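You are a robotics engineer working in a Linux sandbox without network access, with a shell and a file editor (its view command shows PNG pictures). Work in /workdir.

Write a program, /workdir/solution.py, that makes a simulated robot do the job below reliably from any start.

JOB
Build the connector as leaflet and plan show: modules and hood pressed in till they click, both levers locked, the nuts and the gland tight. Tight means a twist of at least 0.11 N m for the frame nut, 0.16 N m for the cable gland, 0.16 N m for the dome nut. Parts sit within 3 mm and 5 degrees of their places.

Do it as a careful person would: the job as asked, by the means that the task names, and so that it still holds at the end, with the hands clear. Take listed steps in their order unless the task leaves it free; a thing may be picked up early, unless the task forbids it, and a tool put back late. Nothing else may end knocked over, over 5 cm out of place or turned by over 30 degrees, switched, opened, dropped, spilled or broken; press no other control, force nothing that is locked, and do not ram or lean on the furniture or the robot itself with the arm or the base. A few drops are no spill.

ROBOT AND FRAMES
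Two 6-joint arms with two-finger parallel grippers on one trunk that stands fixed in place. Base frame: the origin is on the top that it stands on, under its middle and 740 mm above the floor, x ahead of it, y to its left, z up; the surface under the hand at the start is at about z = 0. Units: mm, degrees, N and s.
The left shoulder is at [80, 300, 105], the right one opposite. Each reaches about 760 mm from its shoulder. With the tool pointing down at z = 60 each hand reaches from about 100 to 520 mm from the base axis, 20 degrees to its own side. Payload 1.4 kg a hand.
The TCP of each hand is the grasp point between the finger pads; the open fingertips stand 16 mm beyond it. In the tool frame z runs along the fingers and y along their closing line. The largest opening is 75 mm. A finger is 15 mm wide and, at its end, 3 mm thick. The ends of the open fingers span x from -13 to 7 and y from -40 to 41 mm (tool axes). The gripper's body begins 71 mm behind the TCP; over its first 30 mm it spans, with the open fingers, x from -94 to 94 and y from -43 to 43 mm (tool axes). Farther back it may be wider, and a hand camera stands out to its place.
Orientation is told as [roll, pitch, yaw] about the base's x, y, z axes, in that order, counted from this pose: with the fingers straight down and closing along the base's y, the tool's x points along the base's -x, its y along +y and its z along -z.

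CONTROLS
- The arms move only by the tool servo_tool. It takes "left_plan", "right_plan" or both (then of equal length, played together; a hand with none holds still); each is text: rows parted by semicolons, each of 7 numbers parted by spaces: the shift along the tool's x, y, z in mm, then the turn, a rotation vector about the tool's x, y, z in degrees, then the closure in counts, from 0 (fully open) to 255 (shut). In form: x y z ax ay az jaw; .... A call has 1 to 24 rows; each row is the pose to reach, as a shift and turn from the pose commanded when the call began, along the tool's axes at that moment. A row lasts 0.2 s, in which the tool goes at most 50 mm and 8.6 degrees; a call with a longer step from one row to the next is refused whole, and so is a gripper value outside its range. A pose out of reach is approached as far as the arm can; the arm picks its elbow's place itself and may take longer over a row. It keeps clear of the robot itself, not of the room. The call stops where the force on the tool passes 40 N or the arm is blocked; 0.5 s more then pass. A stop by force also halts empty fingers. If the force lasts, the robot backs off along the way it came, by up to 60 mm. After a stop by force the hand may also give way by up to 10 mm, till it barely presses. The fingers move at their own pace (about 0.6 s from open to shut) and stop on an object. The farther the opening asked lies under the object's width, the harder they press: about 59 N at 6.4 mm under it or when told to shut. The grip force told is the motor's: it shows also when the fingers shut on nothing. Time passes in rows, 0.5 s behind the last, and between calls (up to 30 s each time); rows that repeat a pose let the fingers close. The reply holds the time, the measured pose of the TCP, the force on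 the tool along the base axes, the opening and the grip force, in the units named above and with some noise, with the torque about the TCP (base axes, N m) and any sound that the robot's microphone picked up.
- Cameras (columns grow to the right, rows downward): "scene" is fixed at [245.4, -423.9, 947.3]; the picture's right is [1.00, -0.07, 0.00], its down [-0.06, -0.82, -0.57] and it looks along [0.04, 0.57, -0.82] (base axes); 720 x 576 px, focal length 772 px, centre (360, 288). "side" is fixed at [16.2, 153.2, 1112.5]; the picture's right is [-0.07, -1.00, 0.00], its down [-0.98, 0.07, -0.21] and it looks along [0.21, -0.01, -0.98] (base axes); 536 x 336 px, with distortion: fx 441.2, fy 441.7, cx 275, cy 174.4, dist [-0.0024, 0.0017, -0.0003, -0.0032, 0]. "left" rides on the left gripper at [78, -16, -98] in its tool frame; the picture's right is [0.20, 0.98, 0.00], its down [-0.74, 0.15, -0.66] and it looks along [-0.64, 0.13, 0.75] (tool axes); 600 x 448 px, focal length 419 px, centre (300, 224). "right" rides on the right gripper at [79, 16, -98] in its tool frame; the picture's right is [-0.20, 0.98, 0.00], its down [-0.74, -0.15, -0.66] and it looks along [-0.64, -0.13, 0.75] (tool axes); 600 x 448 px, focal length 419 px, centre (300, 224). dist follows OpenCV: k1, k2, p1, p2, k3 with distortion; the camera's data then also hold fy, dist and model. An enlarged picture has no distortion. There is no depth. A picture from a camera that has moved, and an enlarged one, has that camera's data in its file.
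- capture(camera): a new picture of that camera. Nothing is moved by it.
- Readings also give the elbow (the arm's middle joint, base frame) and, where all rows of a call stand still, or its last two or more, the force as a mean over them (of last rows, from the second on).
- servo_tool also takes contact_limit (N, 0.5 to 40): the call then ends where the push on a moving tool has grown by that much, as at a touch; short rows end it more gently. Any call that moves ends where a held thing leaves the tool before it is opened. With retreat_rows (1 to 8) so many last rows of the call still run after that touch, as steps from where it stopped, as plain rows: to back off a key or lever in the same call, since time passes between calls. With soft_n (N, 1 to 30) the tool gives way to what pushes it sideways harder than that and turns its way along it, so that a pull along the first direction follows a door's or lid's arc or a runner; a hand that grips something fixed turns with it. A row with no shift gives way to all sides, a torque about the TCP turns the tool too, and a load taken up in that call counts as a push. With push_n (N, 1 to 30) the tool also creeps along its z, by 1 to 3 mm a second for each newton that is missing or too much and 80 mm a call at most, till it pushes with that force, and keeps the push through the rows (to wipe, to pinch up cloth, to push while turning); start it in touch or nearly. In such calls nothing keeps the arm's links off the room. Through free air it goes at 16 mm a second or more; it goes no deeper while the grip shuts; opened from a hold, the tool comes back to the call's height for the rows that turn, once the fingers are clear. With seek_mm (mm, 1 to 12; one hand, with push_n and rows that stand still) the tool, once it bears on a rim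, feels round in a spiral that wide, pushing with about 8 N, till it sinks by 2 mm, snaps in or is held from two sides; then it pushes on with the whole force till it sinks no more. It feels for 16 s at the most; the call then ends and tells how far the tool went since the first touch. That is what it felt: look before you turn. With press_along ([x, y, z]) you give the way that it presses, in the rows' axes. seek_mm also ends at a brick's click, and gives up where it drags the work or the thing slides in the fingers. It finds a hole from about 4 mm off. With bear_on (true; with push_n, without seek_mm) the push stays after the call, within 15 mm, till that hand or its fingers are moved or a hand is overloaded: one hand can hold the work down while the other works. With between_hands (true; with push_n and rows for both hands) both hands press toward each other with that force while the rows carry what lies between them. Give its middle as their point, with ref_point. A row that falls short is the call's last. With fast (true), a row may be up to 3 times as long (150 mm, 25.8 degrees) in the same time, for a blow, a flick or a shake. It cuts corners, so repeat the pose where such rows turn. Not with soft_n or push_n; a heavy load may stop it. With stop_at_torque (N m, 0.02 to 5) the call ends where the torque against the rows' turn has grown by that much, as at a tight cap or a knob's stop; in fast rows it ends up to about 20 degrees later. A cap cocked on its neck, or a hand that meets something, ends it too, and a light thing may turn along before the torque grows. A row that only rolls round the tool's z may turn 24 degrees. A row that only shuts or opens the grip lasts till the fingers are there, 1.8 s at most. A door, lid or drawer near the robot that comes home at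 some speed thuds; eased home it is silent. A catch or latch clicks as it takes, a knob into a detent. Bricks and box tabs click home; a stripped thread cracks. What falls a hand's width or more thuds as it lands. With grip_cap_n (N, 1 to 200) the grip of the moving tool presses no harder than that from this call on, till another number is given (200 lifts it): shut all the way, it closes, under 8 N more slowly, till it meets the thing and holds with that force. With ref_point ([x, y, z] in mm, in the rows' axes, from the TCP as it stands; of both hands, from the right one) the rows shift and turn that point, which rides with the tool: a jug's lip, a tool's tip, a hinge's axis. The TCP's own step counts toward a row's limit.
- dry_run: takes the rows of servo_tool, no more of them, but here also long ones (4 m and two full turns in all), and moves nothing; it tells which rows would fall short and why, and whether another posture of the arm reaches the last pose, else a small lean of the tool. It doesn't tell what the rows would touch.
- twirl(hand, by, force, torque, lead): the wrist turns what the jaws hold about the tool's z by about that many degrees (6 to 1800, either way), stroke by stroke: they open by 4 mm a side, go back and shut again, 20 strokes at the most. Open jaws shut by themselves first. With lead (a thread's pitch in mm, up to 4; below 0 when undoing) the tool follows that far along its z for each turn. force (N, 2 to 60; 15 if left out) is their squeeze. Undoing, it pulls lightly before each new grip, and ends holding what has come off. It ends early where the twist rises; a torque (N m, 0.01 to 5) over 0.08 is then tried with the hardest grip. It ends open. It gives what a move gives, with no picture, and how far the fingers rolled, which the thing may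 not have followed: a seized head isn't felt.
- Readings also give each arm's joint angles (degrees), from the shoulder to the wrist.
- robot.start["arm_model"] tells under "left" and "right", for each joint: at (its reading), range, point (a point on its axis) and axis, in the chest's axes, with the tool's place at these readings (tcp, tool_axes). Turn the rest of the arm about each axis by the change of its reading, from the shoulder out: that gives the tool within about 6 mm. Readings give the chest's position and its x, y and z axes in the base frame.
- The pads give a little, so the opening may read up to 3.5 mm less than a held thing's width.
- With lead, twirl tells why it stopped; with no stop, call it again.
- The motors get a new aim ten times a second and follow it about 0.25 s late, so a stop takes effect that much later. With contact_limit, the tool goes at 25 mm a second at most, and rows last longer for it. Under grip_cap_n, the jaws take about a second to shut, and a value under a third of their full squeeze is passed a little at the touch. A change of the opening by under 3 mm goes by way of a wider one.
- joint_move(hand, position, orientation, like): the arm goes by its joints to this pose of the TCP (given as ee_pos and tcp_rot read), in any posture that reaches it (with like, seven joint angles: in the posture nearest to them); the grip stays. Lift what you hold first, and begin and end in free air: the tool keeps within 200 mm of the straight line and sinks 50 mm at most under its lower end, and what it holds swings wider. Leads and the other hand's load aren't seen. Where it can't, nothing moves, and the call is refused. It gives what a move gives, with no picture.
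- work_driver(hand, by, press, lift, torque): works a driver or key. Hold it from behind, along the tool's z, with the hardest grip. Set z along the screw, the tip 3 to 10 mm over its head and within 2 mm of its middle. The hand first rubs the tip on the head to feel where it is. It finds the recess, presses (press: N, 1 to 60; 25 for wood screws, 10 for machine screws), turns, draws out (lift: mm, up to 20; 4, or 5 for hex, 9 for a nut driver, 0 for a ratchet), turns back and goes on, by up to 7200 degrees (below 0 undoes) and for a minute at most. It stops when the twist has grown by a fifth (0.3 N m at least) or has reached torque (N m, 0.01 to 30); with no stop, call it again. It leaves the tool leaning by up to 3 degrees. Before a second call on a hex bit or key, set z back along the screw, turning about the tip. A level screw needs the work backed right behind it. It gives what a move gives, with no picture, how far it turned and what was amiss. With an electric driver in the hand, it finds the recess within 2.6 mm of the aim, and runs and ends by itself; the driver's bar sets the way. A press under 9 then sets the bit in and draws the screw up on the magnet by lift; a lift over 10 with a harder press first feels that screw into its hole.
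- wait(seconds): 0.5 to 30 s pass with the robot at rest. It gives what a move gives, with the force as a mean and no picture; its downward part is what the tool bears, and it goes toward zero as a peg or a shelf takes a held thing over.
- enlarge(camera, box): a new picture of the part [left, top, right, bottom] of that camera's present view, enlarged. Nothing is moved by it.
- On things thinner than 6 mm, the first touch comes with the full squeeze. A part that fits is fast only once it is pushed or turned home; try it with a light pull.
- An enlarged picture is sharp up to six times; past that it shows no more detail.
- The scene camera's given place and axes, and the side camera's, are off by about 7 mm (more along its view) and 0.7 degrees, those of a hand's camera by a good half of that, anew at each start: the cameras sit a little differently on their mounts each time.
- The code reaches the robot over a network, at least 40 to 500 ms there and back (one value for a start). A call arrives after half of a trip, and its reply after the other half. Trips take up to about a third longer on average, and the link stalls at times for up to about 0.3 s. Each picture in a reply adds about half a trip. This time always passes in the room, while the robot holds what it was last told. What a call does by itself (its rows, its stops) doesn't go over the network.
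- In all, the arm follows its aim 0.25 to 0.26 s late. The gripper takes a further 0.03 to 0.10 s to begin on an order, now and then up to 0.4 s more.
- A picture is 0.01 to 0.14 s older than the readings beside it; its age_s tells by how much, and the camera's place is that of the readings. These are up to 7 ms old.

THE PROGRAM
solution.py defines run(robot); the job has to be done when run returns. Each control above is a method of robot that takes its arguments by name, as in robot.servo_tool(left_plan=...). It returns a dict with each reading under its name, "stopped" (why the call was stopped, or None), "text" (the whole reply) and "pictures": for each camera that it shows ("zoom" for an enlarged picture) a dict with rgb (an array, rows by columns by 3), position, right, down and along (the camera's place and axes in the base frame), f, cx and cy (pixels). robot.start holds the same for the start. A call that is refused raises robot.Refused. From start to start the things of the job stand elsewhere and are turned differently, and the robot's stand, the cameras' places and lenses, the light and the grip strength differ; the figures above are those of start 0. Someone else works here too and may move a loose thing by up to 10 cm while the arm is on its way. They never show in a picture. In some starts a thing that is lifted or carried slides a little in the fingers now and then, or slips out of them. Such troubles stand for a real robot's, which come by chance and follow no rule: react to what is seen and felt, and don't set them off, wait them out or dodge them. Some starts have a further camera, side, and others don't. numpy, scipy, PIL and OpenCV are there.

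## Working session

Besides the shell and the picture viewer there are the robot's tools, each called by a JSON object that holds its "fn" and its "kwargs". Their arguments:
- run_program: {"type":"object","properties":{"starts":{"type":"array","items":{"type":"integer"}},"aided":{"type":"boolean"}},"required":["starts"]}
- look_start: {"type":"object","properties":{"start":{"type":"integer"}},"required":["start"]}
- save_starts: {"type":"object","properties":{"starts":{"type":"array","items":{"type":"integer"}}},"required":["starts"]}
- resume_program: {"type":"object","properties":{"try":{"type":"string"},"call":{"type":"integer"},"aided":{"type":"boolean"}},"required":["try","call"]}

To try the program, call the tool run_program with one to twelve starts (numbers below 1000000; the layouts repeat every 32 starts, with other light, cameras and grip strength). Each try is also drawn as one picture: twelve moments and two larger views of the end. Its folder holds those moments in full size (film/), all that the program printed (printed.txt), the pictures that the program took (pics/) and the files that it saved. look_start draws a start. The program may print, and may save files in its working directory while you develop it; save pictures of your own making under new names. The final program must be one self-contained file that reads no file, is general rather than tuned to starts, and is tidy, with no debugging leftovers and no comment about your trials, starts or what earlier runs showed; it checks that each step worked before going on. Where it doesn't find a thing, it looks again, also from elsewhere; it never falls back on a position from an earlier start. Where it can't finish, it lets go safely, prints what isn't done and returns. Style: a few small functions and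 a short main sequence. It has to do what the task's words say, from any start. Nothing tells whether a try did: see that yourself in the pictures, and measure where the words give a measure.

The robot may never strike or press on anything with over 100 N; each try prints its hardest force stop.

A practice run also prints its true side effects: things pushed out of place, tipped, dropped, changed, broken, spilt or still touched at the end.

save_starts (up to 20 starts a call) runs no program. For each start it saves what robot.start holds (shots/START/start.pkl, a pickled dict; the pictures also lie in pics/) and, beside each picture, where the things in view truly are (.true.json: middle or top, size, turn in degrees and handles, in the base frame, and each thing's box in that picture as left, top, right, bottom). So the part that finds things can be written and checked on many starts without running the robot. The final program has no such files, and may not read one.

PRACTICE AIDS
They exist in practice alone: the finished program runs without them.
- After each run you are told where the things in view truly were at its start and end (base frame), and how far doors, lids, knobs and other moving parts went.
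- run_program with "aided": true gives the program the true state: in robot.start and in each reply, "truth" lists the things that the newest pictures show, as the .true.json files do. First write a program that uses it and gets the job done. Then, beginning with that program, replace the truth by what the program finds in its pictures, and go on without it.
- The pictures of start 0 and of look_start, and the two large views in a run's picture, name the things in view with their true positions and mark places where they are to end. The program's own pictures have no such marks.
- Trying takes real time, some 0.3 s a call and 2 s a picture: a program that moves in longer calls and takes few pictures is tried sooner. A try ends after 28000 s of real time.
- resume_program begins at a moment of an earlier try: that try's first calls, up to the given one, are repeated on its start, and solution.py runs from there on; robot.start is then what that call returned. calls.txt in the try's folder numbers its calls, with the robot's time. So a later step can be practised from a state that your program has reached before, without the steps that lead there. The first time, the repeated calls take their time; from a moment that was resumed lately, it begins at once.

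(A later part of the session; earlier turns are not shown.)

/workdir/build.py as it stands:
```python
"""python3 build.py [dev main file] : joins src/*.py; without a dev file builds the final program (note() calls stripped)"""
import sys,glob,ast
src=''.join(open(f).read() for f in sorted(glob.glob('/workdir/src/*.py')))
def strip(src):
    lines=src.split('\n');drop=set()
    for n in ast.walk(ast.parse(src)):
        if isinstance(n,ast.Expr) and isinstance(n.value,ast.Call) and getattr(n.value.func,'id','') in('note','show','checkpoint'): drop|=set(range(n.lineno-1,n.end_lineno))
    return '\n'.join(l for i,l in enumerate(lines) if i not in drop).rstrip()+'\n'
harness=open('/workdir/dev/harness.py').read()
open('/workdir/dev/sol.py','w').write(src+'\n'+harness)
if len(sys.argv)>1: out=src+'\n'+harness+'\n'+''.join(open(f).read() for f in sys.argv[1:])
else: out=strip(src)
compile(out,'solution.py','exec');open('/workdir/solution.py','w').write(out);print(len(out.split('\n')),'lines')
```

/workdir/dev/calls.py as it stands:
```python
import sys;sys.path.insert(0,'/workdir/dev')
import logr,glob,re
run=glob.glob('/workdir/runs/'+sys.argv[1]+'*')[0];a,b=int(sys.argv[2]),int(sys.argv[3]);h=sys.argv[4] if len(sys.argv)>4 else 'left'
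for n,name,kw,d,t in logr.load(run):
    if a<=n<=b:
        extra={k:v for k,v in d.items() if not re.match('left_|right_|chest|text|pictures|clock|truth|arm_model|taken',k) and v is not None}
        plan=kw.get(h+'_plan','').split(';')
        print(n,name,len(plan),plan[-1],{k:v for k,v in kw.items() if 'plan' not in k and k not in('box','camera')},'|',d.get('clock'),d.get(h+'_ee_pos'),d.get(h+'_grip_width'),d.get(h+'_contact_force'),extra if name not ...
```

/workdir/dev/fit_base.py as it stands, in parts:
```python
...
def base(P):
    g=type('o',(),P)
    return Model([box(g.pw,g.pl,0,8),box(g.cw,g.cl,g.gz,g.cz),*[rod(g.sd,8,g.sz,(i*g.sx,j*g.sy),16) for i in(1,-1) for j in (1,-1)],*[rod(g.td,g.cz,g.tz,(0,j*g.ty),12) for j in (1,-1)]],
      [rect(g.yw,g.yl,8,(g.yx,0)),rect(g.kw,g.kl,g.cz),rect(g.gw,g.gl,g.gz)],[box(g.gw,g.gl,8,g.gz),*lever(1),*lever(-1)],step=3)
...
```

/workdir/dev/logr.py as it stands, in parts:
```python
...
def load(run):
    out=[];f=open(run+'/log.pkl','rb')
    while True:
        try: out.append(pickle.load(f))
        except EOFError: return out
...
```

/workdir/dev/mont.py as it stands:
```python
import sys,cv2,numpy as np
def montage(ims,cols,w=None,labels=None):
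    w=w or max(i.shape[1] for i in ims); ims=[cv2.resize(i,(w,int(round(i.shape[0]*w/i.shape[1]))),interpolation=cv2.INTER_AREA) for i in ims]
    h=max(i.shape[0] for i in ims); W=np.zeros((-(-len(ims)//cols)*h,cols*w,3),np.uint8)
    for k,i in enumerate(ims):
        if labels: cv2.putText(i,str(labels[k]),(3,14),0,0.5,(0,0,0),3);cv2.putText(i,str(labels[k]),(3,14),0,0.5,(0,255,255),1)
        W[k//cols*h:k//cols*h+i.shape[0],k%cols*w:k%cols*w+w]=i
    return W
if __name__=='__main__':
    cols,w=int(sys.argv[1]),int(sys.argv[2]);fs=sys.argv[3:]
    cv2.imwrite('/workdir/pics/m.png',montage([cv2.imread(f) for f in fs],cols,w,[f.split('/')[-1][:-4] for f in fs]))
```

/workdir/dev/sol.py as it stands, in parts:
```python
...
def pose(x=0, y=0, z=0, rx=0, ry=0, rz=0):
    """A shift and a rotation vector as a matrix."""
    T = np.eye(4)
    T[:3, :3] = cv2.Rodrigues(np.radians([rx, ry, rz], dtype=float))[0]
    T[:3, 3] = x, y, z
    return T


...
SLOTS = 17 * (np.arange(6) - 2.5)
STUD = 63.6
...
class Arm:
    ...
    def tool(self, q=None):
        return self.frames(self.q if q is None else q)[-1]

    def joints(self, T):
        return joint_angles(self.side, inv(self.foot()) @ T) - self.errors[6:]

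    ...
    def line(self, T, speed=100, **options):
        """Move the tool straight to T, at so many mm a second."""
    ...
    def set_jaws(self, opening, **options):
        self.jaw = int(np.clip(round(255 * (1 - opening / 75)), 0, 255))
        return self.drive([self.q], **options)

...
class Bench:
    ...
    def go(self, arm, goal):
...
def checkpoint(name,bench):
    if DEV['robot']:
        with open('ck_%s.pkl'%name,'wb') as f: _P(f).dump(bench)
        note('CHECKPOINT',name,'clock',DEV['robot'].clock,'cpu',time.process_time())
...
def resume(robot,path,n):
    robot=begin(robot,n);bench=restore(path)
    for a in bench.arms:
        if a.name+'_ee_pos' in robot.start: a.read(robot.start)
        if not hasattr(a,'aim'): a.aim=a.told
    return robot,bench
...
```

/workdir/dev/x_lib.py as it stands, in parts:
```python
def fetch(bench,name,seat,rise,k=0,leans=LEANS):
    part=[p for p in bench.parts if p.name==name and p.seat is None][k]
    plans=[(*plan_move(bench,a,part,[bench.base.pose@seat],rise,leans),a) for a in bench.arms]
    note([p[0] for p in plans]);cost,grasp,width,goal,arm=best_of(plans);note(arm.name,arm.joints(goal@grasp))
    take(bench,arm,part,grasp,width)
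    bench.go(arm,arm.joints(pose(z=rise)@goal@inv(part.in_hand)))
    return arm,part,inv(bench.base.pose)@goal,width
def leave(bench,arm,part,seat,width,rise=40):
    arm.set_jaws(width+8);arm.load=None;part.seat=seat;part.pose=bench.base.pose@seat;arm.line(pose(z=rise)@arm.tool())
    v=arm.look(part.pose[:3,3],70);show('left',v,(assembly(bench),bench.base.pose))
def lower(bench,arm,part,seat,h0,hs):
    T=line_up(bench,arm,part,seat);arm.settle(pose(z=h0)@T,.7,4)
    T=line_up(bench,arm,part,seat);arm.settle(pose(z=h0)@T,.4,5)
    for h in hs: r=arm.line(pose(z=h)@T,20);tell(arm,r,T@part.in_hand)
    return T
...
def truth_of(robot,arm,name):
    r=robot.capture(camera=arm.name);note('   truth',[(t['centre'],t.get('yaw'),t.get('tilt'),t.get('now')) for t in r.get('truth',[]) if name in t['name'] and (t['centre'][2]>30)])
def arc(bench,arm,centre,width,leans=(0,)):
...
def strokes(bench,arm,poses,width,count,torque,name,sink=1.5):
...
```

View /workdir/start0/pics/000_scene.png

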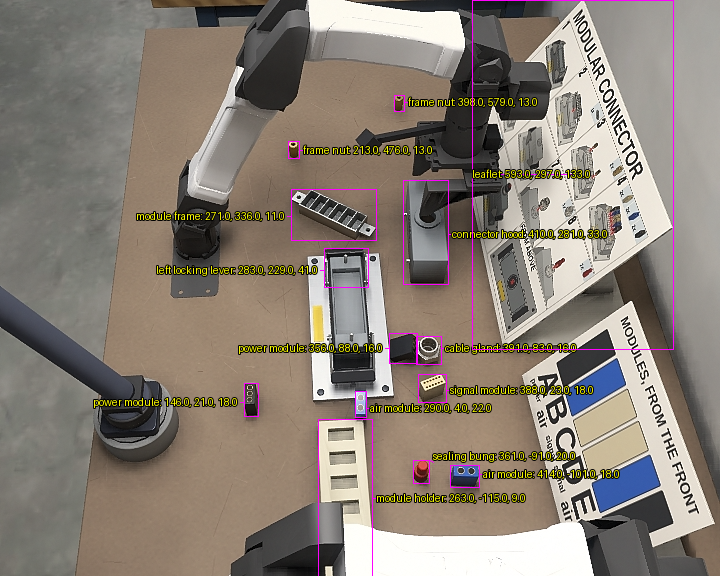

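View /workdir/runs/019_start2/film.png

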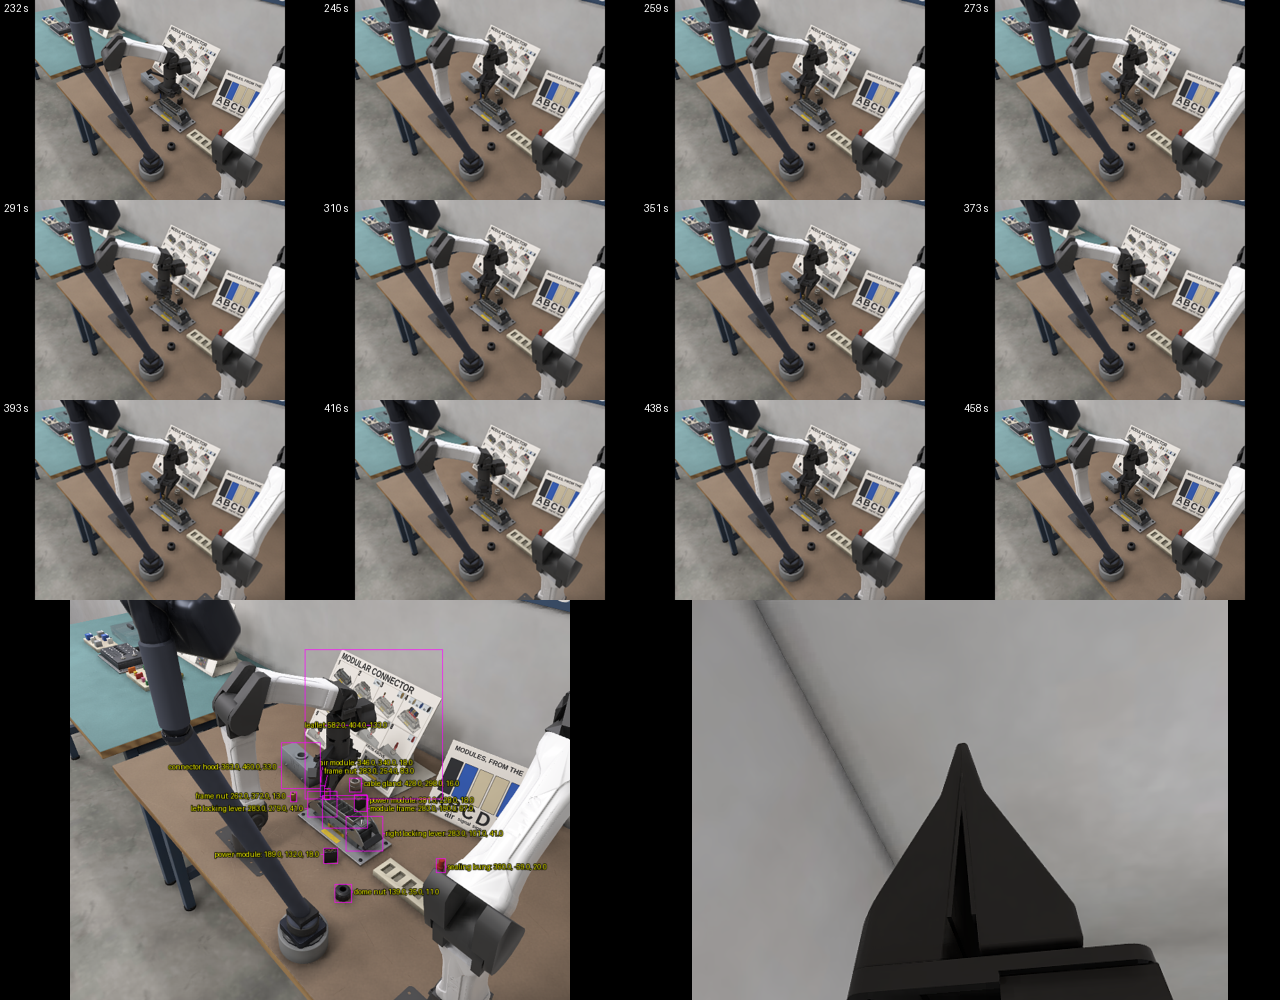

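```bash
cd /workdir && cat dev/logr.py; cat runs/019_start2/solution.py | tail -32; tail -30 runs/019_start2/dbg.txt; python3 -c "
import pickle
T=pickle.load(open('truth_all.pkl','rb'))
for t in T[2]: print(t)
"
```

```text
import pickle,sys,atexit,time,numpy as np
np.set_printoptions(precision=2,suppress=True,linewidth=200)
class Log:
    """wraps the robot, logs every call to log.pkl"""
    def __init__(s,robot):
        s.r=robot;s.start=robot.start;s.Refused=robot.Refused;s.n=0;s.f=open('log.pkl','wb');s.tag='';s.put('start',{},robot.start)
    def put(s,name,kw,r):
        d={k:v for k,v in r.items() if k!='pictures'}
        d['pictures']={c:{k:v for k,v in p.items() if k!='rgb'} for c,p in r.get('pictures',{}).items()}
        pickle.dump((s.n,name,kw,d,s.tag),s.f);s.f.flush();s.last=r;s.clock=r.get('clock',s.__dict__.get('clock',0))
    def __getattr__(s,name):
        def call(**kw):
            s.n+=1
            r=getattr(s.r,name)(**kw);s.put(name,kw,r);return r
        return call
def load(run):
    out=[];f=open(run+'/log.pkl','rb')
    while True:
        try: out.append(pickle.load(f))
        except EOFError: return out
def views(run):
    import cv2,glob
    out=[];last=None
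    for n,name,kw,d,tag in load(run):
        if 'left_ee_pos' in d: last=d
        if name=='start': continue
        for c,p in d['pictures'].items():
            out.append(dict(p,n=n,cam=kw.get('camera'),zoom=c=='zoom',file=f'{run}/pics/{n:03d}_{c}.png',read=last,tag=tag,truth=d.get('truth')))
    fs=sorted([f for f in glob.glob(run+'/pics/*.png') if not f.split('/')[-1].startswith('000_')],key=lambda f:int(f.split('/')[-1].split('_')[0]))
    for v,f in zip(out,fs): v['file']=f
    return out
def rgb(v):
    import cv2
    if 'rgb' not in v: v['rgb']=cv2.imread(v['file'])[:,:,::-1].copy()
    return v
    obstacles=bench.obstacles(*[p for p in bench.parts if p.seat is not None and norm(p.pose[:2,3]-centre[:2])<3 and p.name!='hood']);best=(0,)
    for lean in leans:
        G=grasp_pose((0,0,0),lean);ok=[awkwardness(bench,arm,pose(*centre,rz=a)@G,1,width+9,obstacles)<np.inf and arm.joints(pose(*centre,rz=a)@G)[5] for a in range(0,360,10)]
        for s in range(36):
            n=0
            while n<35 and ok[(s-n)%36] and (n==0 or abs(ok[(s-n)%36]-ok[(s-n+1)%36])<40): n+=1
            if min(n,16)-abs(lean)/12>best[0]: best=(min(n,16)-abs(lean)/12,lean,s*10,(min(n,16)-1)*10)
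    note('arc',best);_,lean,a0,span=best
    return [pose(*centre,rz=a0-k)@grasp_pose((0,0,0),lean) for k in np.linspace(0,span,int(span/7.5)+1)]
def strokes(bench,arm,poses,width,count,torque,name,sink=1.5):
    robot=bench.robot
    for k in range(count):
        arm.set_jaws(width+9)
        i=int(np.argmin([norm(gap(arm.tool(),T)) for T in poses]))
        if k==0 and 0: arm.line(poses[i])
        arm.drive([arm.joints(T) for T in poses[i::-1]]);arm.settle(poses[0],.7,3)
        r=arm.set_jaws(0);note('grip',arm.opening,gap(arm.tool(),poses[0]),arm.torque)
        r=arm.drive([arm.joints(pose(z=-sink*min(1,j/3))@T) for j,T in enumerate(poses)][1:],stop_at_torque=torque)
        note('stroke',k,gap(poses[0],arm.tool())[5],'F',arm.force,'T',arm.torque,extras(r));truth_of(robot,arm,name)
        if r['stopped']: yield r
def run(robot):
    robot,bench=resume(robot,'/workdir/runs/017_start2/ck_nut.pkl',119)
    try:
        arm,part,seat,width=bench.tmp;truth_of(robot,arm,'nut')
        c=(arm.tool()@part.in_hand)[:3,3];arm.set_jaws(25);arm.load=None;part.seat=seat;part.pose=bench.base.pose@seat
        arm.line(pose(z=30)@arm.tool());truth_of(robot,arm,'nut')
        poses=arc(bench,arm,np.r_[c[:2],89.],15.5);bench.go(arm,arm.joints(pose(z=30)@poses[0]));arm.line(poses[0])
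        n=0
        for r in strokes(bench,arm,poses,15.5,22,.2,'nut'):
            n+=1
            if n==3: break
    except Exception: traceback.print_exc(file=sys.stdout)
#174 grip 14.80 [0.10 -1.51 0.02 0.31 0.01 0.48] [0.08 0.05 -0.04]
#175 stroke 7 149.43 F [1.70 -0.40 1.00] T [-0.11 0.02 0.07] {'clock': 344.6}
#176    truth [([283.0, 253.0, 85.0], 35.0, 0, None)]
#180 grip 14.70 [-0.15 -1.19 -0.20 0.30 0.21 -0.12] [0.11 0.05 -0.02]
#181 stroke 8 149.12 F [2.20 -0.90 1.40] T [-0.19 0.00 0.11] {'clock': 358.9}
#182    truth [([283.0, 253.0, 85.0], -115.0, 0, None)]
#186 grip 14.70 [-0.09 -1.57 -0.45 0.31 -0.29 0.29] [0.13 -0.02 -0.03]
#187 stroke 9 149.33 F [1.40 -0.60 0.30] T [-0.13 0.07 0.10] {'clock': 373.2}
#188    truth [([283.0, 253.0, 84.0], 95.0, 0, None)]
#192 grip 14.50 [-0.03 -1.45 -0.17 0.31 -0.09 0.28] [0.12 0.04 -0.03]
#193 stroke 10 149.63 F [2.00 -1.20 -0.10] T [-0.14 0.12 0.05] {'clock': 386.9}
#194    truth [([283.0, 253.0, 84.0], -55.0, 0, None)]
#199 grip 14.30 [-0.33 -1.56 -0.49 0.51 0.01 0.08] [0.07 0.00 -0.02]
#200 stroke 11 149.43 F [5.10 -0.40 1.70] T [-0.01 0.03 0.07] {'clock': 401.2}
#201    truth [([283.0, 254.0, 84.0], 155.0, 0, None)]
#207 grip 14.60 [-0.33 -1.25 0.11 0.51 0.01 0.08] [-0.03 0.05 -0.02]
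#208 stroke 12 149.33 F [0.10 -0.90 2.40] T [0.01 -0.02 0.04] {'clock': 416.1}
#209    truth [([283.0, 254.0, 83.0], 5.0, 0, None)]
#215 grip 14.00 [0.30 -1.24 0.41 0.31 0.11 0.08] [0.08 0.02 -0.01]
#216 stroke 13 149.53 F [-0.70 -1.20 0.60] T [-0.11 0.09 0.09] {'clock': 431.4}
#217    truth [([283.0, 253.0, 83.0], -145.0, 0, None)]
#221 grip 14.30 [0.11 -1.62 -0.20 0.41 0.11 0.08] [0.05 0.07 -0.05]
#222 stroke 14 104.11 F [-0.90 0.80 0.00] T [-0.05 0.11 -0.10] {'stopped': 'stopped in row 15 (left hand): the torque grew by the amount asked; the commanded pose is now the measured one', 'clock': 445.1, 'stopped in row 15 (left hand)': 'the torque grew by the amount asked; the commanded pose is now the measured one'}
#223    truth [([283.0, 254.0, 83.0], 110.0, 0, None)]
#227 grip 14.80 [-0.73 -1.58 -0.26 0.31 -0.19 0.29] [0.01 -0.18 0.01]
#228 stroke 15 3.82 F [0.50 0.50 0.30] T [-0.21 -0.02 -0.05] {'stopped': 'stopped in row 3 (left hand): the torque grew by the amount asked; the commanded pose is now the measured one', 'clock': 452.9, 'stopped in row 3 (left hand)': 'the torque grew by the amount asked; the commanded pose is now the measured one'}
#229    truth [([283.0, 254.0, 83.0], 107.0, 0, None)]
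#232 grip 14.60 [-0.44 -1.28 -0.48 0.40 -0.09 -0.31] [-0.05 0.04 0.01]
#233 stroke 16 3.21 F [1.30 0.00 1.20] T [-0.19 -0.10 -0.14] {'stopped': 'stopped in row 2 (left hand): the torque grew by the amount asked; the commanded pose is now the measured one', 'clock': 457.3, 'stopped in row 2 (left hand)': 'the torque grew by the amount asked; the commanded pose is now the measured one'}
#234    truth [([283.0, 254.0, 83.0], 104.0, 0, None)]
{'name': 'module frame', 'centre': [154.0, 510.0, 11.0], 'size': [144.0, 37.0, 22.0], 'yaw': -153.0, 'tilt': 0, 'foot_top_z': [0.0, 22.0]}
{'name': 'sealing bung', 'centre': [360.0, -59.0, 20.0], 'size': [18.0, 18.0, 40.0], 'yaw': 168.0, 'tilt': 0, 'foot_top_z': [0.0, 40.0]}
{'name': 'frame nut', 'centre': [150.0, 201.0, 13.0], 'size': [16.0, 16.0, 26.0], 'yaw': -148.0, 'tilt': 0, 'foot_top_z': [0.0, 26.0]}
{'name': 'frame nut', 'centre': [262.0, 372.0, 13.0], 'size': [16.0, 16.0, 26.0], 'yaw': -77.0, 'tilt': 0, 'foot_top_z': [0.0, 26.0]}
{'name': 'power module', 'centre': [189.0, 132.0, 18.0], 'size': [14.0, 31.0, 36.0], 'yaw': 57.0, 'tilt': 0, 'foot_top_z': [0.0, 36.0]}
{'name': 'air module', 'centre': [346.0, 340.0, 18.0], 'size': [14.0, 31.0, 36.0], 'yaw': 125.0, 'tilt': 0, 'foot_top_z': [0.0, 36.0], 'box': [408, 0, 465, 42]}
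{'name': 'signal module', 'centre': [466.0, -124.0, 18.0], 'size': [14.0, 31.0, 36.0], 'yaw': -35.0, 'tilt': 0, 'foot_top_z': [0.0, 36.0]}
{'name': 'signal module', 'centre': [343.0, -200.0, 18.0], 'size': [14.0, 31.0, 36.0], 'yaw': -15.0, 'tilt': 0, 'foot_top_z': [0.0, 36.0]}
{'name': 'air module', 'centre': [371.0, -112.0, 18.0], 'size': [14.0, 31.0, 36.0], 'yaw': -104.0, 'tilt': 0, 'foot_top_z': [0.0, 36.0]}
{'name': 'power module', 'centre': [381.0, 228.0, 18.0], 'size': [14.0, 31.0, 36.0], 'yaw': -90.0, 'tilt': 0, 'foot_top_z': [0.0, 36.0], 'box': [120, 0, 178, 60]}
{'name': 'connector hood', 'centre': [363.0, 460.0, 33.0], 'size': [155.0, 62.0, 65.0], 'yaw': -97.0, 'tilt': 0, 'foot_top_z': [0.0, 65.0], 'box': [470, 0, 600, 158]}
{'name': 'cable gland', 'centre': [428.0, 298.0, 16.0], 'size': [32.0, 37.0, 31.0], 'yaw': 140.0, 'tilt': 0, 'foot_top_z': [0.0, 31.0], 'box': [254, 100, 325, 173]}
{'name': 'dome nut', 'centre': [139.0, 35.0, 11.0], 'size': [36.0, 36.0, 22.0], 'yaw': -68.0, 'tilt': 0, 'foot_top_z': [0.0, 23.0]}
{'name': 'left locking lever', 'centre': [283.0, 279.0, 41.0], 'handles': [[283.0, 292.0, 34.0]], 'moves': 'turns', 'axis': [-1.0, 0.0, 0.0], 'pivot': [283.0, 235.0, 42.0], 'now': 35.0, 'shut_open': [0.0, 35.0]}
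{'name': 'leaflet', 'centre': [582.0, 404.0, 133.0], 'size': [420.0, 193.0, 265.0], 'yaw': -95.0, 'tilt': 0, 'foot_top_z': [0.0, 265.0], 'box': [89, 154, 600, 448]}
{'name': 'right locking lever', 'centre': [283.0, 101.0, 41.0], 'handles': [[283.0, 88.0, 34.0]], 'moves': 'turns', 'axis': [1.0, 0.0, 0.0], 'pivot': [283.0, 145.0, 42.0], 'now': 35.0, 'shut_open': [0.0, 35.0]}
```

```bash
cd /workdir && cat runs/017_start2/solution.py | tail -22; cat runs/017_start2/dbg.txt | tail -40 | cut -c1-220
```

```text
def leave(bench,arm,part,seat,width,rise=40):
    arm.set_jaws(width+8);arm.load=None;part.seat=seat;part.pose=bench.base.pose@seat;arm.line(pose(z=rise)@arm.tool())
    v=arm.look(part.pose[:3,3],70);show('left',v,(assembly(bench),bench.base.pose))
def lower(bench,arm,part,seat,h0,hs):
    T=line_up(bench,arm,part,seat);arm.settle(pose(z=h0)@T,.7,4)
    T=line_up(bench,arm,part,seat);arm.settle(pose(z=h0)@T,.4,5)
    for h in hs: r=arm.line(pose(z=h)@T,20);tell(arm,r,T@part.in_hand)
    return T
def extras(r): return {k:v for k,v in r.items() if not any(k.startswith(x) for x in('left_','right_','chest','text','pictures','truth','left joints','right joints')) and v is not None}
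def tell(arm,r,goal=None):
    note(' ->','miss',gap(goal,arm.tool()@arm.load.in_hand) if goal is not None else arm.tool()[:3,3],'F',arm.force,'T',arm.torque,'w',arm.opening,extras(r))
def run(robot):
    robot=begin(robot);bench=Bench(robot)
    try:
        calibrate(bench);from_truth(bench,start_no()%32);checkpoint('cal',bench)
        arm,part,seat,width=fetch(bench,'frame',pose(z=63.5),28)
        lower(bench,arm,part,seat,10,(6,3,0))
        leave(bench,arm,part,pose(z=-7.5)@seat,width);checkpoint('frame',bench)
        arm,part,seat,width=fetch(bench,'frame nut',pose(0,STUD,77),20,leans=(0,))
        lower(bench,arm,part,seat,8,(6,4,2,0,-1,-1))
        T=line_up(bench,arm,part,seat);r=arm.set_jaws(0);bench.tmp=(arm,part,seat,width);checkpoint('nut',bench)
    except Exception: traceback.print_exc(file=sys.stdout)
#53 adjust [1.35 3.88 1.82 2.32 0.78 0.93 1.44 1.34 1.79 4.61 2.52 0.88 0.61 1.40 1.85 0.56 1.65 0.99 0.73 2.69]
#55 sighting right base [29.4 -35.5 121.1 72.6 81.1 -94.6] 0.63 [2.89 0.95 -6.86 -0.21 2.08 0.32]
#55 sighting right holder [29.4 -35.5 121.1 72.6 81.1 -94.6] 0.85 [-1.32 -0.99 -2.62 1.47 0.48 0.02]
#55 adjust [1.36 3.88 1.81 2.33 0.79 0.95 1.45 1.34 1.79 4.61 2.49 0.90 0.61 1.64 2.03 1.37 1.78 0.86 0.98 3.09 2.72 1.18]
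#57 sighting right base [71.5 -16.4 136.2 10.1 105.6 -114.6] 0.73 [0.29 -1.14 0.69 0.09 0.20 -0.02]
#57 adjust [1.37 3.87 1.81 2.36 0.74 0.95 1.41 1.38 1.82 4.62 2.52 0.85 0.62 1.67 1.99 1.48 1.90 0.89 0.99 3.09 2.63 1.11 0.94]
#60 sighting right holder [132.4 -18.7 142.1 83.5 150.0 -113.9] 0.84 [-6.27 0.75 -0.95 0.79 1.11 -0.46]
#60 adjust [1.32 3.89 1.84 2.19 0.97 0.96 1.61 1.16 1.64 4.56 2.49 1.08 0.62 1.91 2.11 1.47 2.72 0.52 1.04 2.57 3.37 1.51 1.29 2.61]
#60 CHECKPOINT cal clock 146.80 cpu 61.23
#60 [np.float64(3.986304028901108), inf]
#60 left [36.1 -0.03 114.2 64.6 90.8 -55.8]
#65 part frame 0.83 [4.88 2.25 3.09 0.10 -0.31 0.74]
#69 grasp miss [-0.20 0.23 0.52 -0.31 -0.35 0.22] [0.50 -0.20 -0.10]
#70 gripped 36.80 36.70 [-0.13 0.71 0.11 -0.21 -0.34 0.02] [0.30 1.90 1.30]
#74 load frame 0.58 [-0.45 -0.12 0.97 0.33 -0.82 -0.21] 36.80
#74 work 0.88 [0.72 0.37 0.63 -0.22 -0.32 0.03] part is at [-1.21 -2.45 27.6 0.12 -0.55 0.04]
#79 load frame 0.55 [-0.07 0.09 0.17 0.05 -0.21 0.12] 36.80
#79 work 0.85 [0.46 0.54 0.81 -0.30 -0.35 0.16] part is at [1.28 -0.88 9.22 0.29 -0.13 -0.10]
#85  -> miss [-0.18 0.39 7.63 0.23 -0.06 -0.08] F [0.00 0.00 0.20] T [0.05 0.04 0.03] w 36.80 {'clock': 199.3}
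#86  -> miss [0.37 1.04 2.34 0.22 -0.06 0.02] F [-2.90 1.30 -2.10] T [0.03 -0.06 0.08] w 36.80 {'clock': 200.5}
#87  -> miss [-0.14 0.78 1.34 0.02 -0.06 -0.08] F [1.80 -0.30 0.70] T [-0.02 0.06 0.02] w 36.80 {'clock': 201.3}
#90 CHECKPOINT frame clock 203.60 cpu 74.26
#90 [np.float64(2.6036710028103243), inf]
#90 left [23.4 -7.30 117.7 68.3 90.8 -68.4]
#93 part frame nut 0.39 [-0.82 0.24 -0.42 0.04 0.05 -0.51]
#101 grasp miss [-0.20 0.30 -0.06 -0.08 0.03 0.07] [-1.30 1.00 -1.70]
#102 gripped 14.60 15.50 [0.80 0.65 0.11 -0.19 0.33 -0.13] [1.00 0.20 0.00]
#105 load frame nut 0.55 [-0.19 0.37 0.30 -0.45 -0.31 0.01] 14.60
#105 work 0.64 [-0.66 -2.21 1.18 0.35 -0.40 0.29] part is at [-0.69 4.33 20.8 -0.68 0.53 -0.43]
#107 load frame nut 0.55 [-0.10 0.01 -0.05 0.05 0.06 0.00] 14.60
#107 work 0.63 [0.54 -1.97 0.96 -0.01 0.32 0.36] part is at [-3.09 -0.83 7.72 0.08 -0.66 0.07]
#112  -> miss [-0.42 -0.01 7.48 0.03 0.17 0.17] F [1.60 -0.40 1.30] T [0.00 0.05 -0.02] w 14.60 {'clock': 229.7}
#113  -> miss [-0.03 0.18 3.69 0.03 0.17 0.17] F [-0.90 -0.40 0.90] T [-0.01 0.03 -0.02] w 14.60 {'clock': 230.5}
#114  -> miss [-0.05 0.04 2.28 0.04 0.17 -0.13] F [1.30 -0.70 3.00] T [0.01 0.02 0.02] w 14.60 {'clock': 231.5}
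#115  -> miss [-0.11 0.41 2.19 0.00 0.03 -0.23] F [-0.40 -0.60 2.20] T [-0.06 0.00 -0.01] w 14.60 {'clock': 232.3}
#116  -> miss [-0.20 0.36 2.09 0.00 0.03 -0.23] F [0.10 0.80 3.80] T [-0.07 0.04 -0.02] w 14.60 {'clock': 233.2}
#117  -> miss [-0.46 -0.33 1.75 -0.16 0.51 0.27] F [1.60 -1.70 4.50] T [-0.04 0.10 -0.03] w 14.60 {'clock': 234.0}
#118 load frame nut 0.52 [-0.02 0.09 0.03 0.15 0.17 0.01] 14.60
#118 work 0.62 [0.05 -1.87 0.19 -0.01 0.32 0.27] part is at [-2.49 0.37 1.00 0.19 0.94 0.30]
#119 CHECKPOINT nut clock 235.30 cpu 77.25
```

```bash
cd /workdir && cat > dev/m_x.py <<'E'
def run(robot):
    robot,bench=resume(robot,'/workdir/runs/017_start2/ck_nut.pkl',234)
    try:
        arm,part,seat,width=bench.tmp;arm.load=None;arm.jaw=255;arm.aim=arm.told
        leave(bench,arm,part,pose(0,STUD,70),15.5)
        arm,part,seat,width=fetch(bench,'frame nut',pose(0,-STUD,77),20,leans=(0,))
        lower(bench,arm,part,seat,8,(4,0,-2))
        c=(arm.tool()@part.in_hand)[:3,3];arm.set_jaws(25);arm.load=None;part.seat=pose(0,-STUD,70);part.pose=bench.base.pose@part.seat
        arm.line(pose(z=30)@arm.tool());truth_of(robot,arm,'nut')
        poses=arc(bench,arm,np.r_[c[:2],89.],15.5);bench.go(arm,arm.joints(pose(z=30)@poses[0]));arm.line(poses[0])
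        n=0
        for r in strokes(bench,arm,poses,15.5,22,.2,'nut'):
            n+=1
            if n==3: break
        leave(bench,arm,part,part.seat,15.5);checkpoint('nuts',bench)
        arm,part,seat,width=fetch(bench,'power module',pose(0,SLOTS[0],66,rz=90),30,leans=(0,))
        T=lower(bench,arm,part,seat,16,())
        bench.tmp=(arm,part,seat,width,T);checkpoint('mod',bench)
    except Exception: traceback.print_exc(file=sys.stdout)
E
python3 build.py dev/x_lib.py dev/m_x.py
```

```text
994 lines
```

{"fn": "resume_program", "kwargs": {"try": "019_start2", "call": 234, "aided": true}}

```text
start 2: the program ran to its end; ended at 565 s after 88 calls; force stops 0; side effects: conn module is still touched; picture: runs/021_start2/film.png
truly, at the start (base frame, mm): module frame middle [154.0, 510.0, 11.0], turned -153.0 degrees; sealing bung middle [360.0, -59.0, 20.0], turned 168.0 degrees; frame nut middle [150.0, 201.0, 13.0], turned -148.0 degrees; frame nut middle [262.0, 372.0, 13.0], turned -77.0 degrees; power module middle [189.0, 132.0, 18.0], turned 57.0 degrees; air module middle [346.0, 340.0, 18.0], turned 125.0 degrees; signal module middle [466.0, -124.0, 18.0], turned -35.0 degrees; signal module middle [343.0, -200.0, 18.0], turned -15.0 degrees; air module middle [371.0, -112.0, 18.0], turned -104.0 degrees; power module middle [381.0, 228.0, 18.0], turned -90.0 degrees; connector hood middle [363.0, 460.0, 33.0], turned -97.0 degrees; cable gland middle [428.0, 298.0, 16.0], turned 140.0 degrees; dome nut middle [139.0, 35.0, 11.0], turned -68.0 degrees; left locking lever middle [283.0, 279.0, 41.0], turned to 35.0 degrees (shut 0.0, open 35.0); leaflet middle [582.0, 404.0, 133.0], turned -95.0 degrees; right locking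 lever middle [283.0, 101.0, 41.0], turned to 35.0 degrees (shut 0.0, open 35.0)
truly, at the end (base frame, mm): module frame middle [283.0, 190.0, 67.0], turned 90.0 degrees; sealing bung middle [360.0, -59.0, 20.0], turned 168.0 degrees; frame nut middle [283.0, 254.0, 83.0], turned 107.0 degrees; frame nut middle [274.0, 101.0, 66.0], turned -23.0 degrees; power module middle [282.0, 148.0, 100.0], turned 90.0 degrees; air module middle [346.0, 340.0, 18.0], turned 125.0 degrees; signal module middle [466.0, -124.0, 18.0], turned -35.0 degrees; signal module middle [343.0, -200.0, 18.0], turned -15.0 degrees; air module middle [371.0, -112.0, 18.0], turned -104.0 degrees; power module middle [381.0, 228.0, 18.0], turned -90.0 degrees; connector hood middle [363.0, 460.0, 33.0], turned -97.0 degrees; cable gland middle [428.0, 298.0, 16.0], turned 140.0 degrees; dome nut middle [139.0, 35.0, 11.0], turned -68.0 degrees; right locking lever middle [283.0, 102.0, 53.0], turned to 19.3 degrees (shut 0.0, open 35.0); left locking lever middle [283.0, 279.0, 41.0], turned to 35.0 degrees (shut 0.0, open 35.0); module holder middle [263.0, -65.0, 9.0], turned -90.0 degrees
truly, parts that move: left locking lever turns from 0 (shut) to 35 (open) degrees: 35 at the start, 35 to 35 on the way, 35 at the end; right locking lever turns from 0 (shut) to 35 (open) degrees: 35 at the start, 11.7 to 35 on the way, 19.3 at the end
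```

```bash
cd /workdir && cut -c1-230 runs/021_start2/dbg.txt; cd runs/021_start2; ls s*.jpg; python3 ../../dev/mont.py 4 400 s*.jpg
```

```text
#237 [np.float64(2.514533184931227), inf]
#237 left [45.7 8.33 101.8 68.6 90.8 -46.2]
#240 part frame nut 0.44 [-3.54 0.19 -0.89 0.25 -0.03 -0.72]
#246 grasp miss [-0.10 -0.20 -0.30 -0.13 0.14 -0.01] [0.50 0.50 0.30]
#247 gripped 14.20 15.50 [0.12 0.23 -0.31 0.07 0.14 -0.01] [0.20 -0.10 -0.10]
#250 load frame nut 0.60 [-0.41 0.46 0.21 -0.44 -0.22 -0.01] 14.20
#250 work 0.69 [-0.12 -2.03 1.24 0.04 -0.44 0.19] part is at [-0.46 2.29 20.9 -0.50 0.30 0.38]
#255 load frame nut 0.56 [-0.01 0.18 -0.15 0.16 -0.10 0.01] 14.20
#255 work 0.71 [-0.66 -2.37 1.11 0.10 -0.34 0.27] part is at [0.10 1.58 9.27 0.53 0.22 -0.18]
#261  -> miss [0.07 -0.33 4.49 -0.05 0.07 0.01] F [-1.60 3.30 -1.00] T [-0.04 0.02 -0.03] w 14.20 {}
#262  -> miss [0.18 0.22 1.98 0.02 0.19 0.01] F [0.60 0.50 2.70] T [-0.08 0.02 -0.05] w 14.20 {}
#263  -> miss [-0.29 -0.20 1.69 0.04 0.10 0.11] F [0.30 -0.30 5.50] T [-0.05 0.01 0.00] w 14.20 {}
#266    truth [([283.0, 254.0, 83.0], 106.0, 0, None), ([278.0, 144.0, 84.0], -168.0, 108, None)]
#266 arc (16.0, 0, 0, 150)
#274 grip 0.10 [-1.32 1.14 -1.28 -0.29 -0.93 -0.11] [0.02 -0.05 0.03]
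#275 stroke 0 151.62 F [-6.60 -4.10 16.6] T [0.03 0.19 0.09] {}
#276    truth [([283.0, 254.0, 83.0], 106.0, 0, None), ([267.0, 131.0, 81.0], 103.0, 68, None)]
#282 grip 3.90 [-3.52 -2.12 -1.83 0.92 -1.60 -0.50] [-0.23 -0.07 -0.02]
#283 stroke 1 78.42 F [-1.10 1.90 0.50] T [-0.19 -0.09 -0.08] {'stopped': 'stopped in row 12 (left hand): the torque grew by the amount asked; th'}
#284    truth [([283.0, 254.0, 83.0], 107.0, 0, None), ([264.0, 126.0, 80.0], 72.0, 31, None)]
#288 grip 3.90 [-0.28 0.12 0.08 -0.30 -0.23 0.28] [-0.01 0.01 -0.02]
#289 stroke 2 17.92 F [1.70 0.20 0.20] T [-0.08 0.09 0.00] {'stopped': 'stopped in row 4 (left hand): the torque grew by the amount asked; the'}
#290    truth [([283.0, 254.0, 83.0], 107.0, 0, None), ([274.0, 101.0, 66.0], -23.0, 49, None)]
#294 grip 4.10 [0.00 -0.11 0.54 -0.00 0.18 0.17] [-0.07 -0.06 0.04]
#295 stroke 3 17.13 F [0.50 0.30 0.20] T [0.02 0.08 -0.13] {'stopped': 'stopped in row 3 (left hand): the torque grew by the amount asked; the'}
#296    truth [([283.0, 254.0, 83.0], 107.0, 0, None), ([274.0, 101.0, 66.0], -23.0, 49, None)]
#299 CHECKPOINT nuts clock 537.80 cpu 6.30
#299 [np.float64(4.750181278817214), inf]
#299 left [42.8 5.29 105.9 67.5 90.8 -49.1]
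#302 part power module 0.58 [-0.97 0.60 -0.83 -0.00 0.14 0.16]
#308 grasp miss [-0.51 0.16 -0.07 0.04 0.00 0.30] [1.40 -3.00 2.00]
#309 gripped 29.90 30.60 [-0.48 0.39 -0.17 0.04 0.10 0.30] [0.30 -0.70 0.10]
#312 load power module 0.56 [1.09 0.26 1.79 0.44 -0.70 -0.02] 29.90
#312 work 0.68 [2.62 -0.19 0.68 -0.26 0.43 0.43] part is at [-2.36 0.24 32.0 0.68 -0.89 -0.68]
#317 load power module 0.62 [-0.12 0.14 0.19 0.17 2.16 -0.18] 29.90
#317 work 0.66 [2.34 0.06 0.47 -0.55 0.50 0.41] part is at [0.43 -0.48 16.5 0.34 2.29 0.08]
#322 CHECKPOINT mod clock 564.90 cpu 8.54
s0237_left.jpg
s0240_part.jpg
s0250_load.jpg
s0250_work.jpg
s0255_load.jpg
s0255_work.jpg
s0299_left.jpg
s0302_part.jpg
s0312_load.jpg
s0312_work.jpg
s0317_load.jpg
s0317_work.jpg
```

View /workdir/pics/m.png

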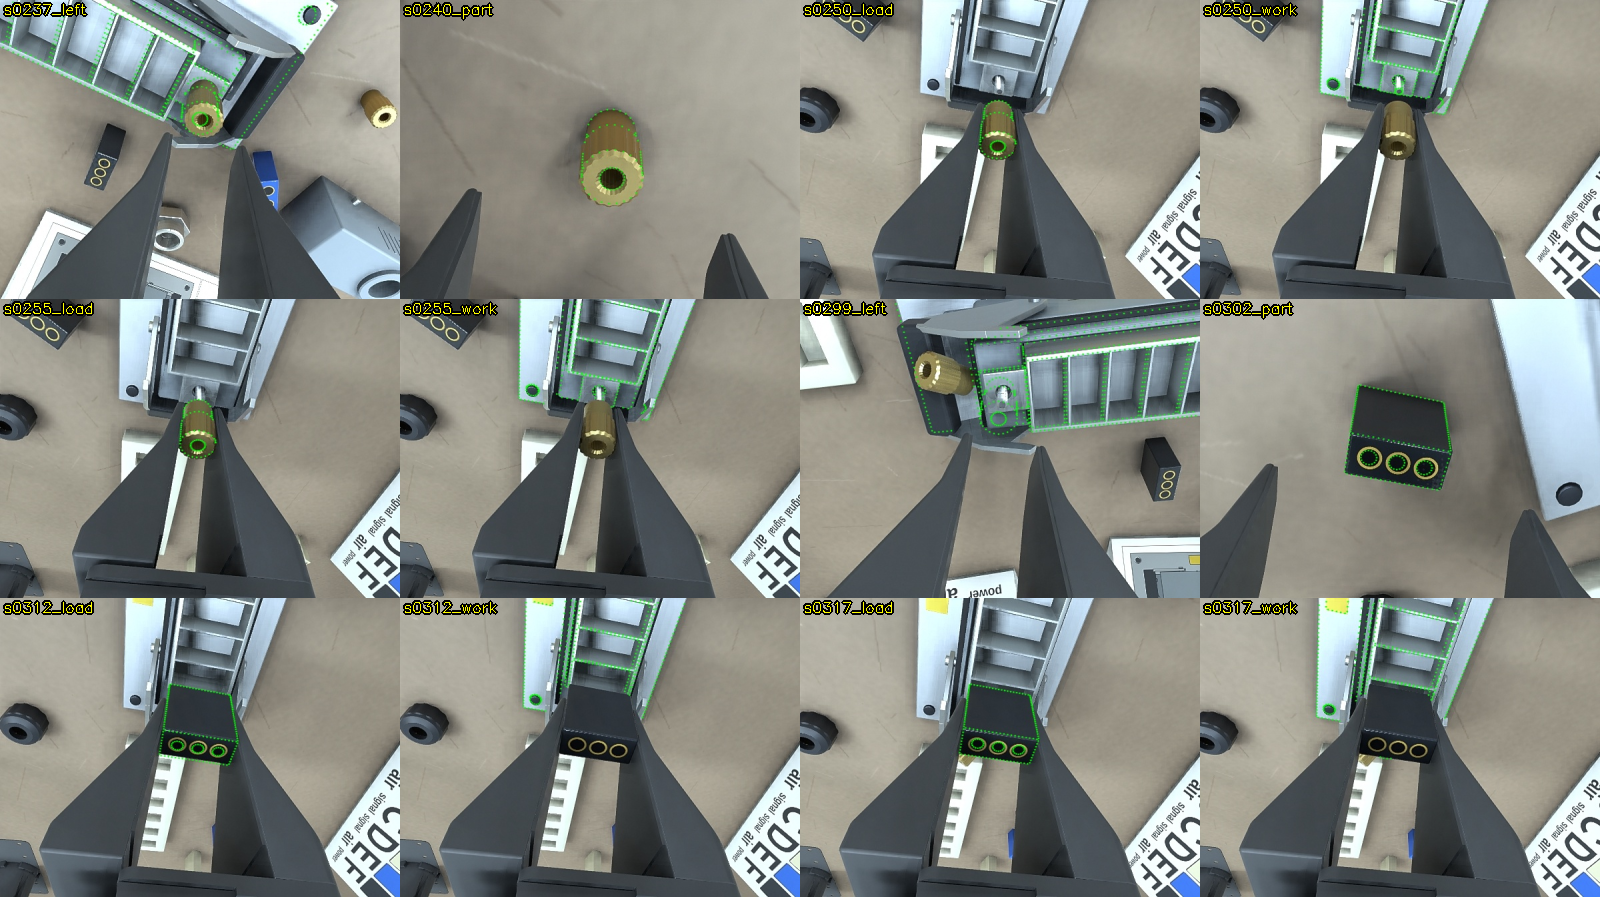

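```bash
cd /workdir && head -12 runs/019_start2/dbg.txt | cut -c1-200; head -30 runs/018_start2/dbg.txt | cut -c1-260; python3 dev/calls.py 021 255 266 left | cut -c1-250; python3 - <<'E'
import sys;sys.path.insert(0,'dev')
import logr
for n,name,kw,d,t in logr.load('runs/021_start2'):
    if 255<=n+234<=266 and 'truth' in d: print(n+234,name,[(t['centre'],t['tilt']) for t in d['truth'] if 'nut' in t['name']])
E
```

```text
#120    truth [([283.0, 254.0, 88.0], 151.0, 0, None)]
#123    truth [([283.0, 254.0, 88.0], 151.0, 0, None)]
#123 arc (16.0, 0, 20, 150)
#128 grip 14.70 [0.36 -1.43 -0.68 0.40 -0.09 -0.11] [0.10 0.05 -0.04]
#129 stroke 0 149.53 F [-1.10 1.20 -0.20] T [-0.07 0.20 -0.05] {'clock': 250.4}
#130    truth [([283.0, 254.0, 87.0], 3.0, 0, None)]
#136 grip 14.30 [-1.06 -1.58 -0.17 0.31 -0.09 0.08] [-0.02 -0.05 0.01]
#137 stroke 1 149.33 F [0.60 0.50 -0.30] T [-0.02 0.06 -0.04] {'clock': 264.6}
#138    truth [([283.0, 253.0, 87.0], -146.0, 0, None)]
#143 grip 14.60 [-0.19 -0.99 -0.27 0.32 -0.09 0.48] [0.00 -0.02 -0.03]
#144 stroke 2 149.53 F [3.90 -2.80 2.30] T [0.06 0.19 0.08] {'clock': 278.0}
#145    truth [([283.0, 254.0, 87.0], 64.0, 0, None)]
#120    truth [([283.0, 254.0, 88.0], 151.0, 0, None)]
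#121  -> miss [286.8 257.6 93.1] F [1.20 -0.30 1.30] T [-0.12 -0.17 0.09] w 25.80 {'stopped': 'the grip shut on nothing', 'clock': 281.9, 'fingers rolled': 0.0, 'strokes': 0}
#122    truth [([283.0, 253.0, 88.0], 148.0, 0, None)]
#123  -> miss [286.6 257.8 93.3] F [1.00 0.20 0.50] T [-0.12 -0.15 0.13] w 25.40 {'stopped': 'the jaws are shut, and hold nothing', 'clock': 284.3, 'fingers rolled': 0.0, 'strokes': 0}
#124    truth [([283.0, 253.0, 88.0], 148.0, 0, None)]
#125  -> miss [286.6 258.0 93.4] F [1.70 -0.90 0.90] T [-0.06 -0.12 0.19] w 25.30 {'stopped': 'the jaws are shut, and hold nothing', 'clock': 286.6, 'fingers rolled': 0.0, 'strokes': 0}
#126    truth [([283.0, 253.0, 88.0], 148.0, 0, None)]
#127  -> miss [286.4 258.0 93.5] F [1.40 0.60 0.50] T [-0.09 -0.10 0.15] w 25.00 {'stopped': 'the jaws are shut, and hold nothing', 'clock': 288.9, 'fingers rolled': 0.0, 'strokes': 0}
#128    truth [([283.0, 253.0, 88.0], 147.0, 0, None)]
#129  -> miss [286.4 258.0 93.5] F [0.50 0.70 0.60] T [-0.09 -0.07 0.18] w 25.00 {'stopped': 'the jaws are shut, and hold nothing', 'clock': 291.2, 'fingers rolled': 0.0, 'strokes': 0}
#130    truth [([283.0, 253.0, 88.0], 147.0, 0, None)]
#131  -> miss [286.3 258.0 93.4] F [0.90 -0.40 1.80] T [-0.07 -0.01 0.18] w 24.90 {'stopped': 'the jaws are shut, and hold nothing', 'clock': 293.5, 'fingers rolled': 0.0, 'strokes': 0}
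#132    truth [([283.0, 253.0, 88.0], 148.0, 0, None)]
#133  -> miss [286.3 258.1 93.5] F [1.90 0.40 1.70] T [-0.05 0.00 0.20] w 24.90 {'stopped': 'the jaws are shut, and hold nothing', 'clock': 295.8, 'fingers rolled': 0.0, 'strokes': 0}
#134    truth [([283.0, 253.0, 88.0], 148.0, 0, None)]
255 capture 1  {} | None None None None 
256 servo_tool 1 1.342 0.400 1.272 0.081 0.570 -0.174 255 {} | 480.6 [283.2, 123.5, 107.7] 14.2 [1.9, -2.3, 0.8] {"left joints allow a turn about the tool's z of": [70.0, -170.0]}
257 servo_tool 1 -0.075 0.455 1.006 -0.118 -0.030 -0.190 255 {} | 481.4 [283.8, 123.9, 107.0] 14.2 [-0.6, 0.1, 1.3] {"left joints allow a turn about the tool's z of": [70.0, -170.0]}
258 servo_tool 1 -0.502 -0.117 0.298 -0.114 0.062 0.112 255 {} | 482.4 [283.5, 122.8, 106.8] 14.2 [3.3, -1.9, 1.6] {"left joints allow a turn about the tool's z of": [70.0, -170.0]}
259 servo_tool 1 0.602 0.157 0.089 0.185 -0.035 0.009 255 {} | 483.3 [284.3, 123.3, 106.3] 14.2 [0.5, 0.6, 0.7] {"left joints allow a turn about the tool's z of": [70.0, -170.0]}
260 servo_tool 1 0.075 -0.613 -0.426 0.186 -0.038 0.109 255 {} | 484.1 [284.2, 123.6, 105.8] 14.2 [-4.1, 1.7, -2.7] {"left joints allow a turn about the tool's z of": [70.0, -170.0]}
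261 servo_tool 1 -0.186 -0.580 3.085 -0.214 0.262 0.117 255 {} | 484.9 [283.7, 123.7, 103.2] 14.2 [-1.6, 3.3, -1.0] {"left joints allow a turn about the tool's z of": [70.0, -170.0]}
262 servo_tool 2 -0.297 -0.125 4.497 0.085 -0.036 0.009 255 {} | 485.9 [283.4, 123.2, 100.7] 14.2 [0.6, 0.5, 2.7] {"left joints allow a turn about the tool's z of": [70.0, -170.0]}
263 servo_tool 1 0.197 0.172 3.998 0.185 0.064 0.012 255 {} | 486.8 [284.0, 123.5, 100.4] 14.2 [0.3, -0.3, 5.5] {"left joints allow a turn about the tool's z of": [70.0, -170.0]}
264 servo_tool 1 0.000 -0.000 0.000 0.000 -0.000 0.000 170 {} | 488.2 [283.6, 124.1, 101.0] 24.6 [-1.3, 1.6, -0.3] {"left joints allow a turn about the tool's z of": [70.0, -170.0]}
265 servo_tool 2 -0.208 0.728 -29.993 -0.000 0.001 0.000 170 {} | 489.3 [283.1, 124.2, 122.7] 24.6 [-3.9, 3.4, -1.8] {"left joints allow a turn about the tool's z of": [70.0, -170.0]}
266 capture 1  {} | None None None None 
```

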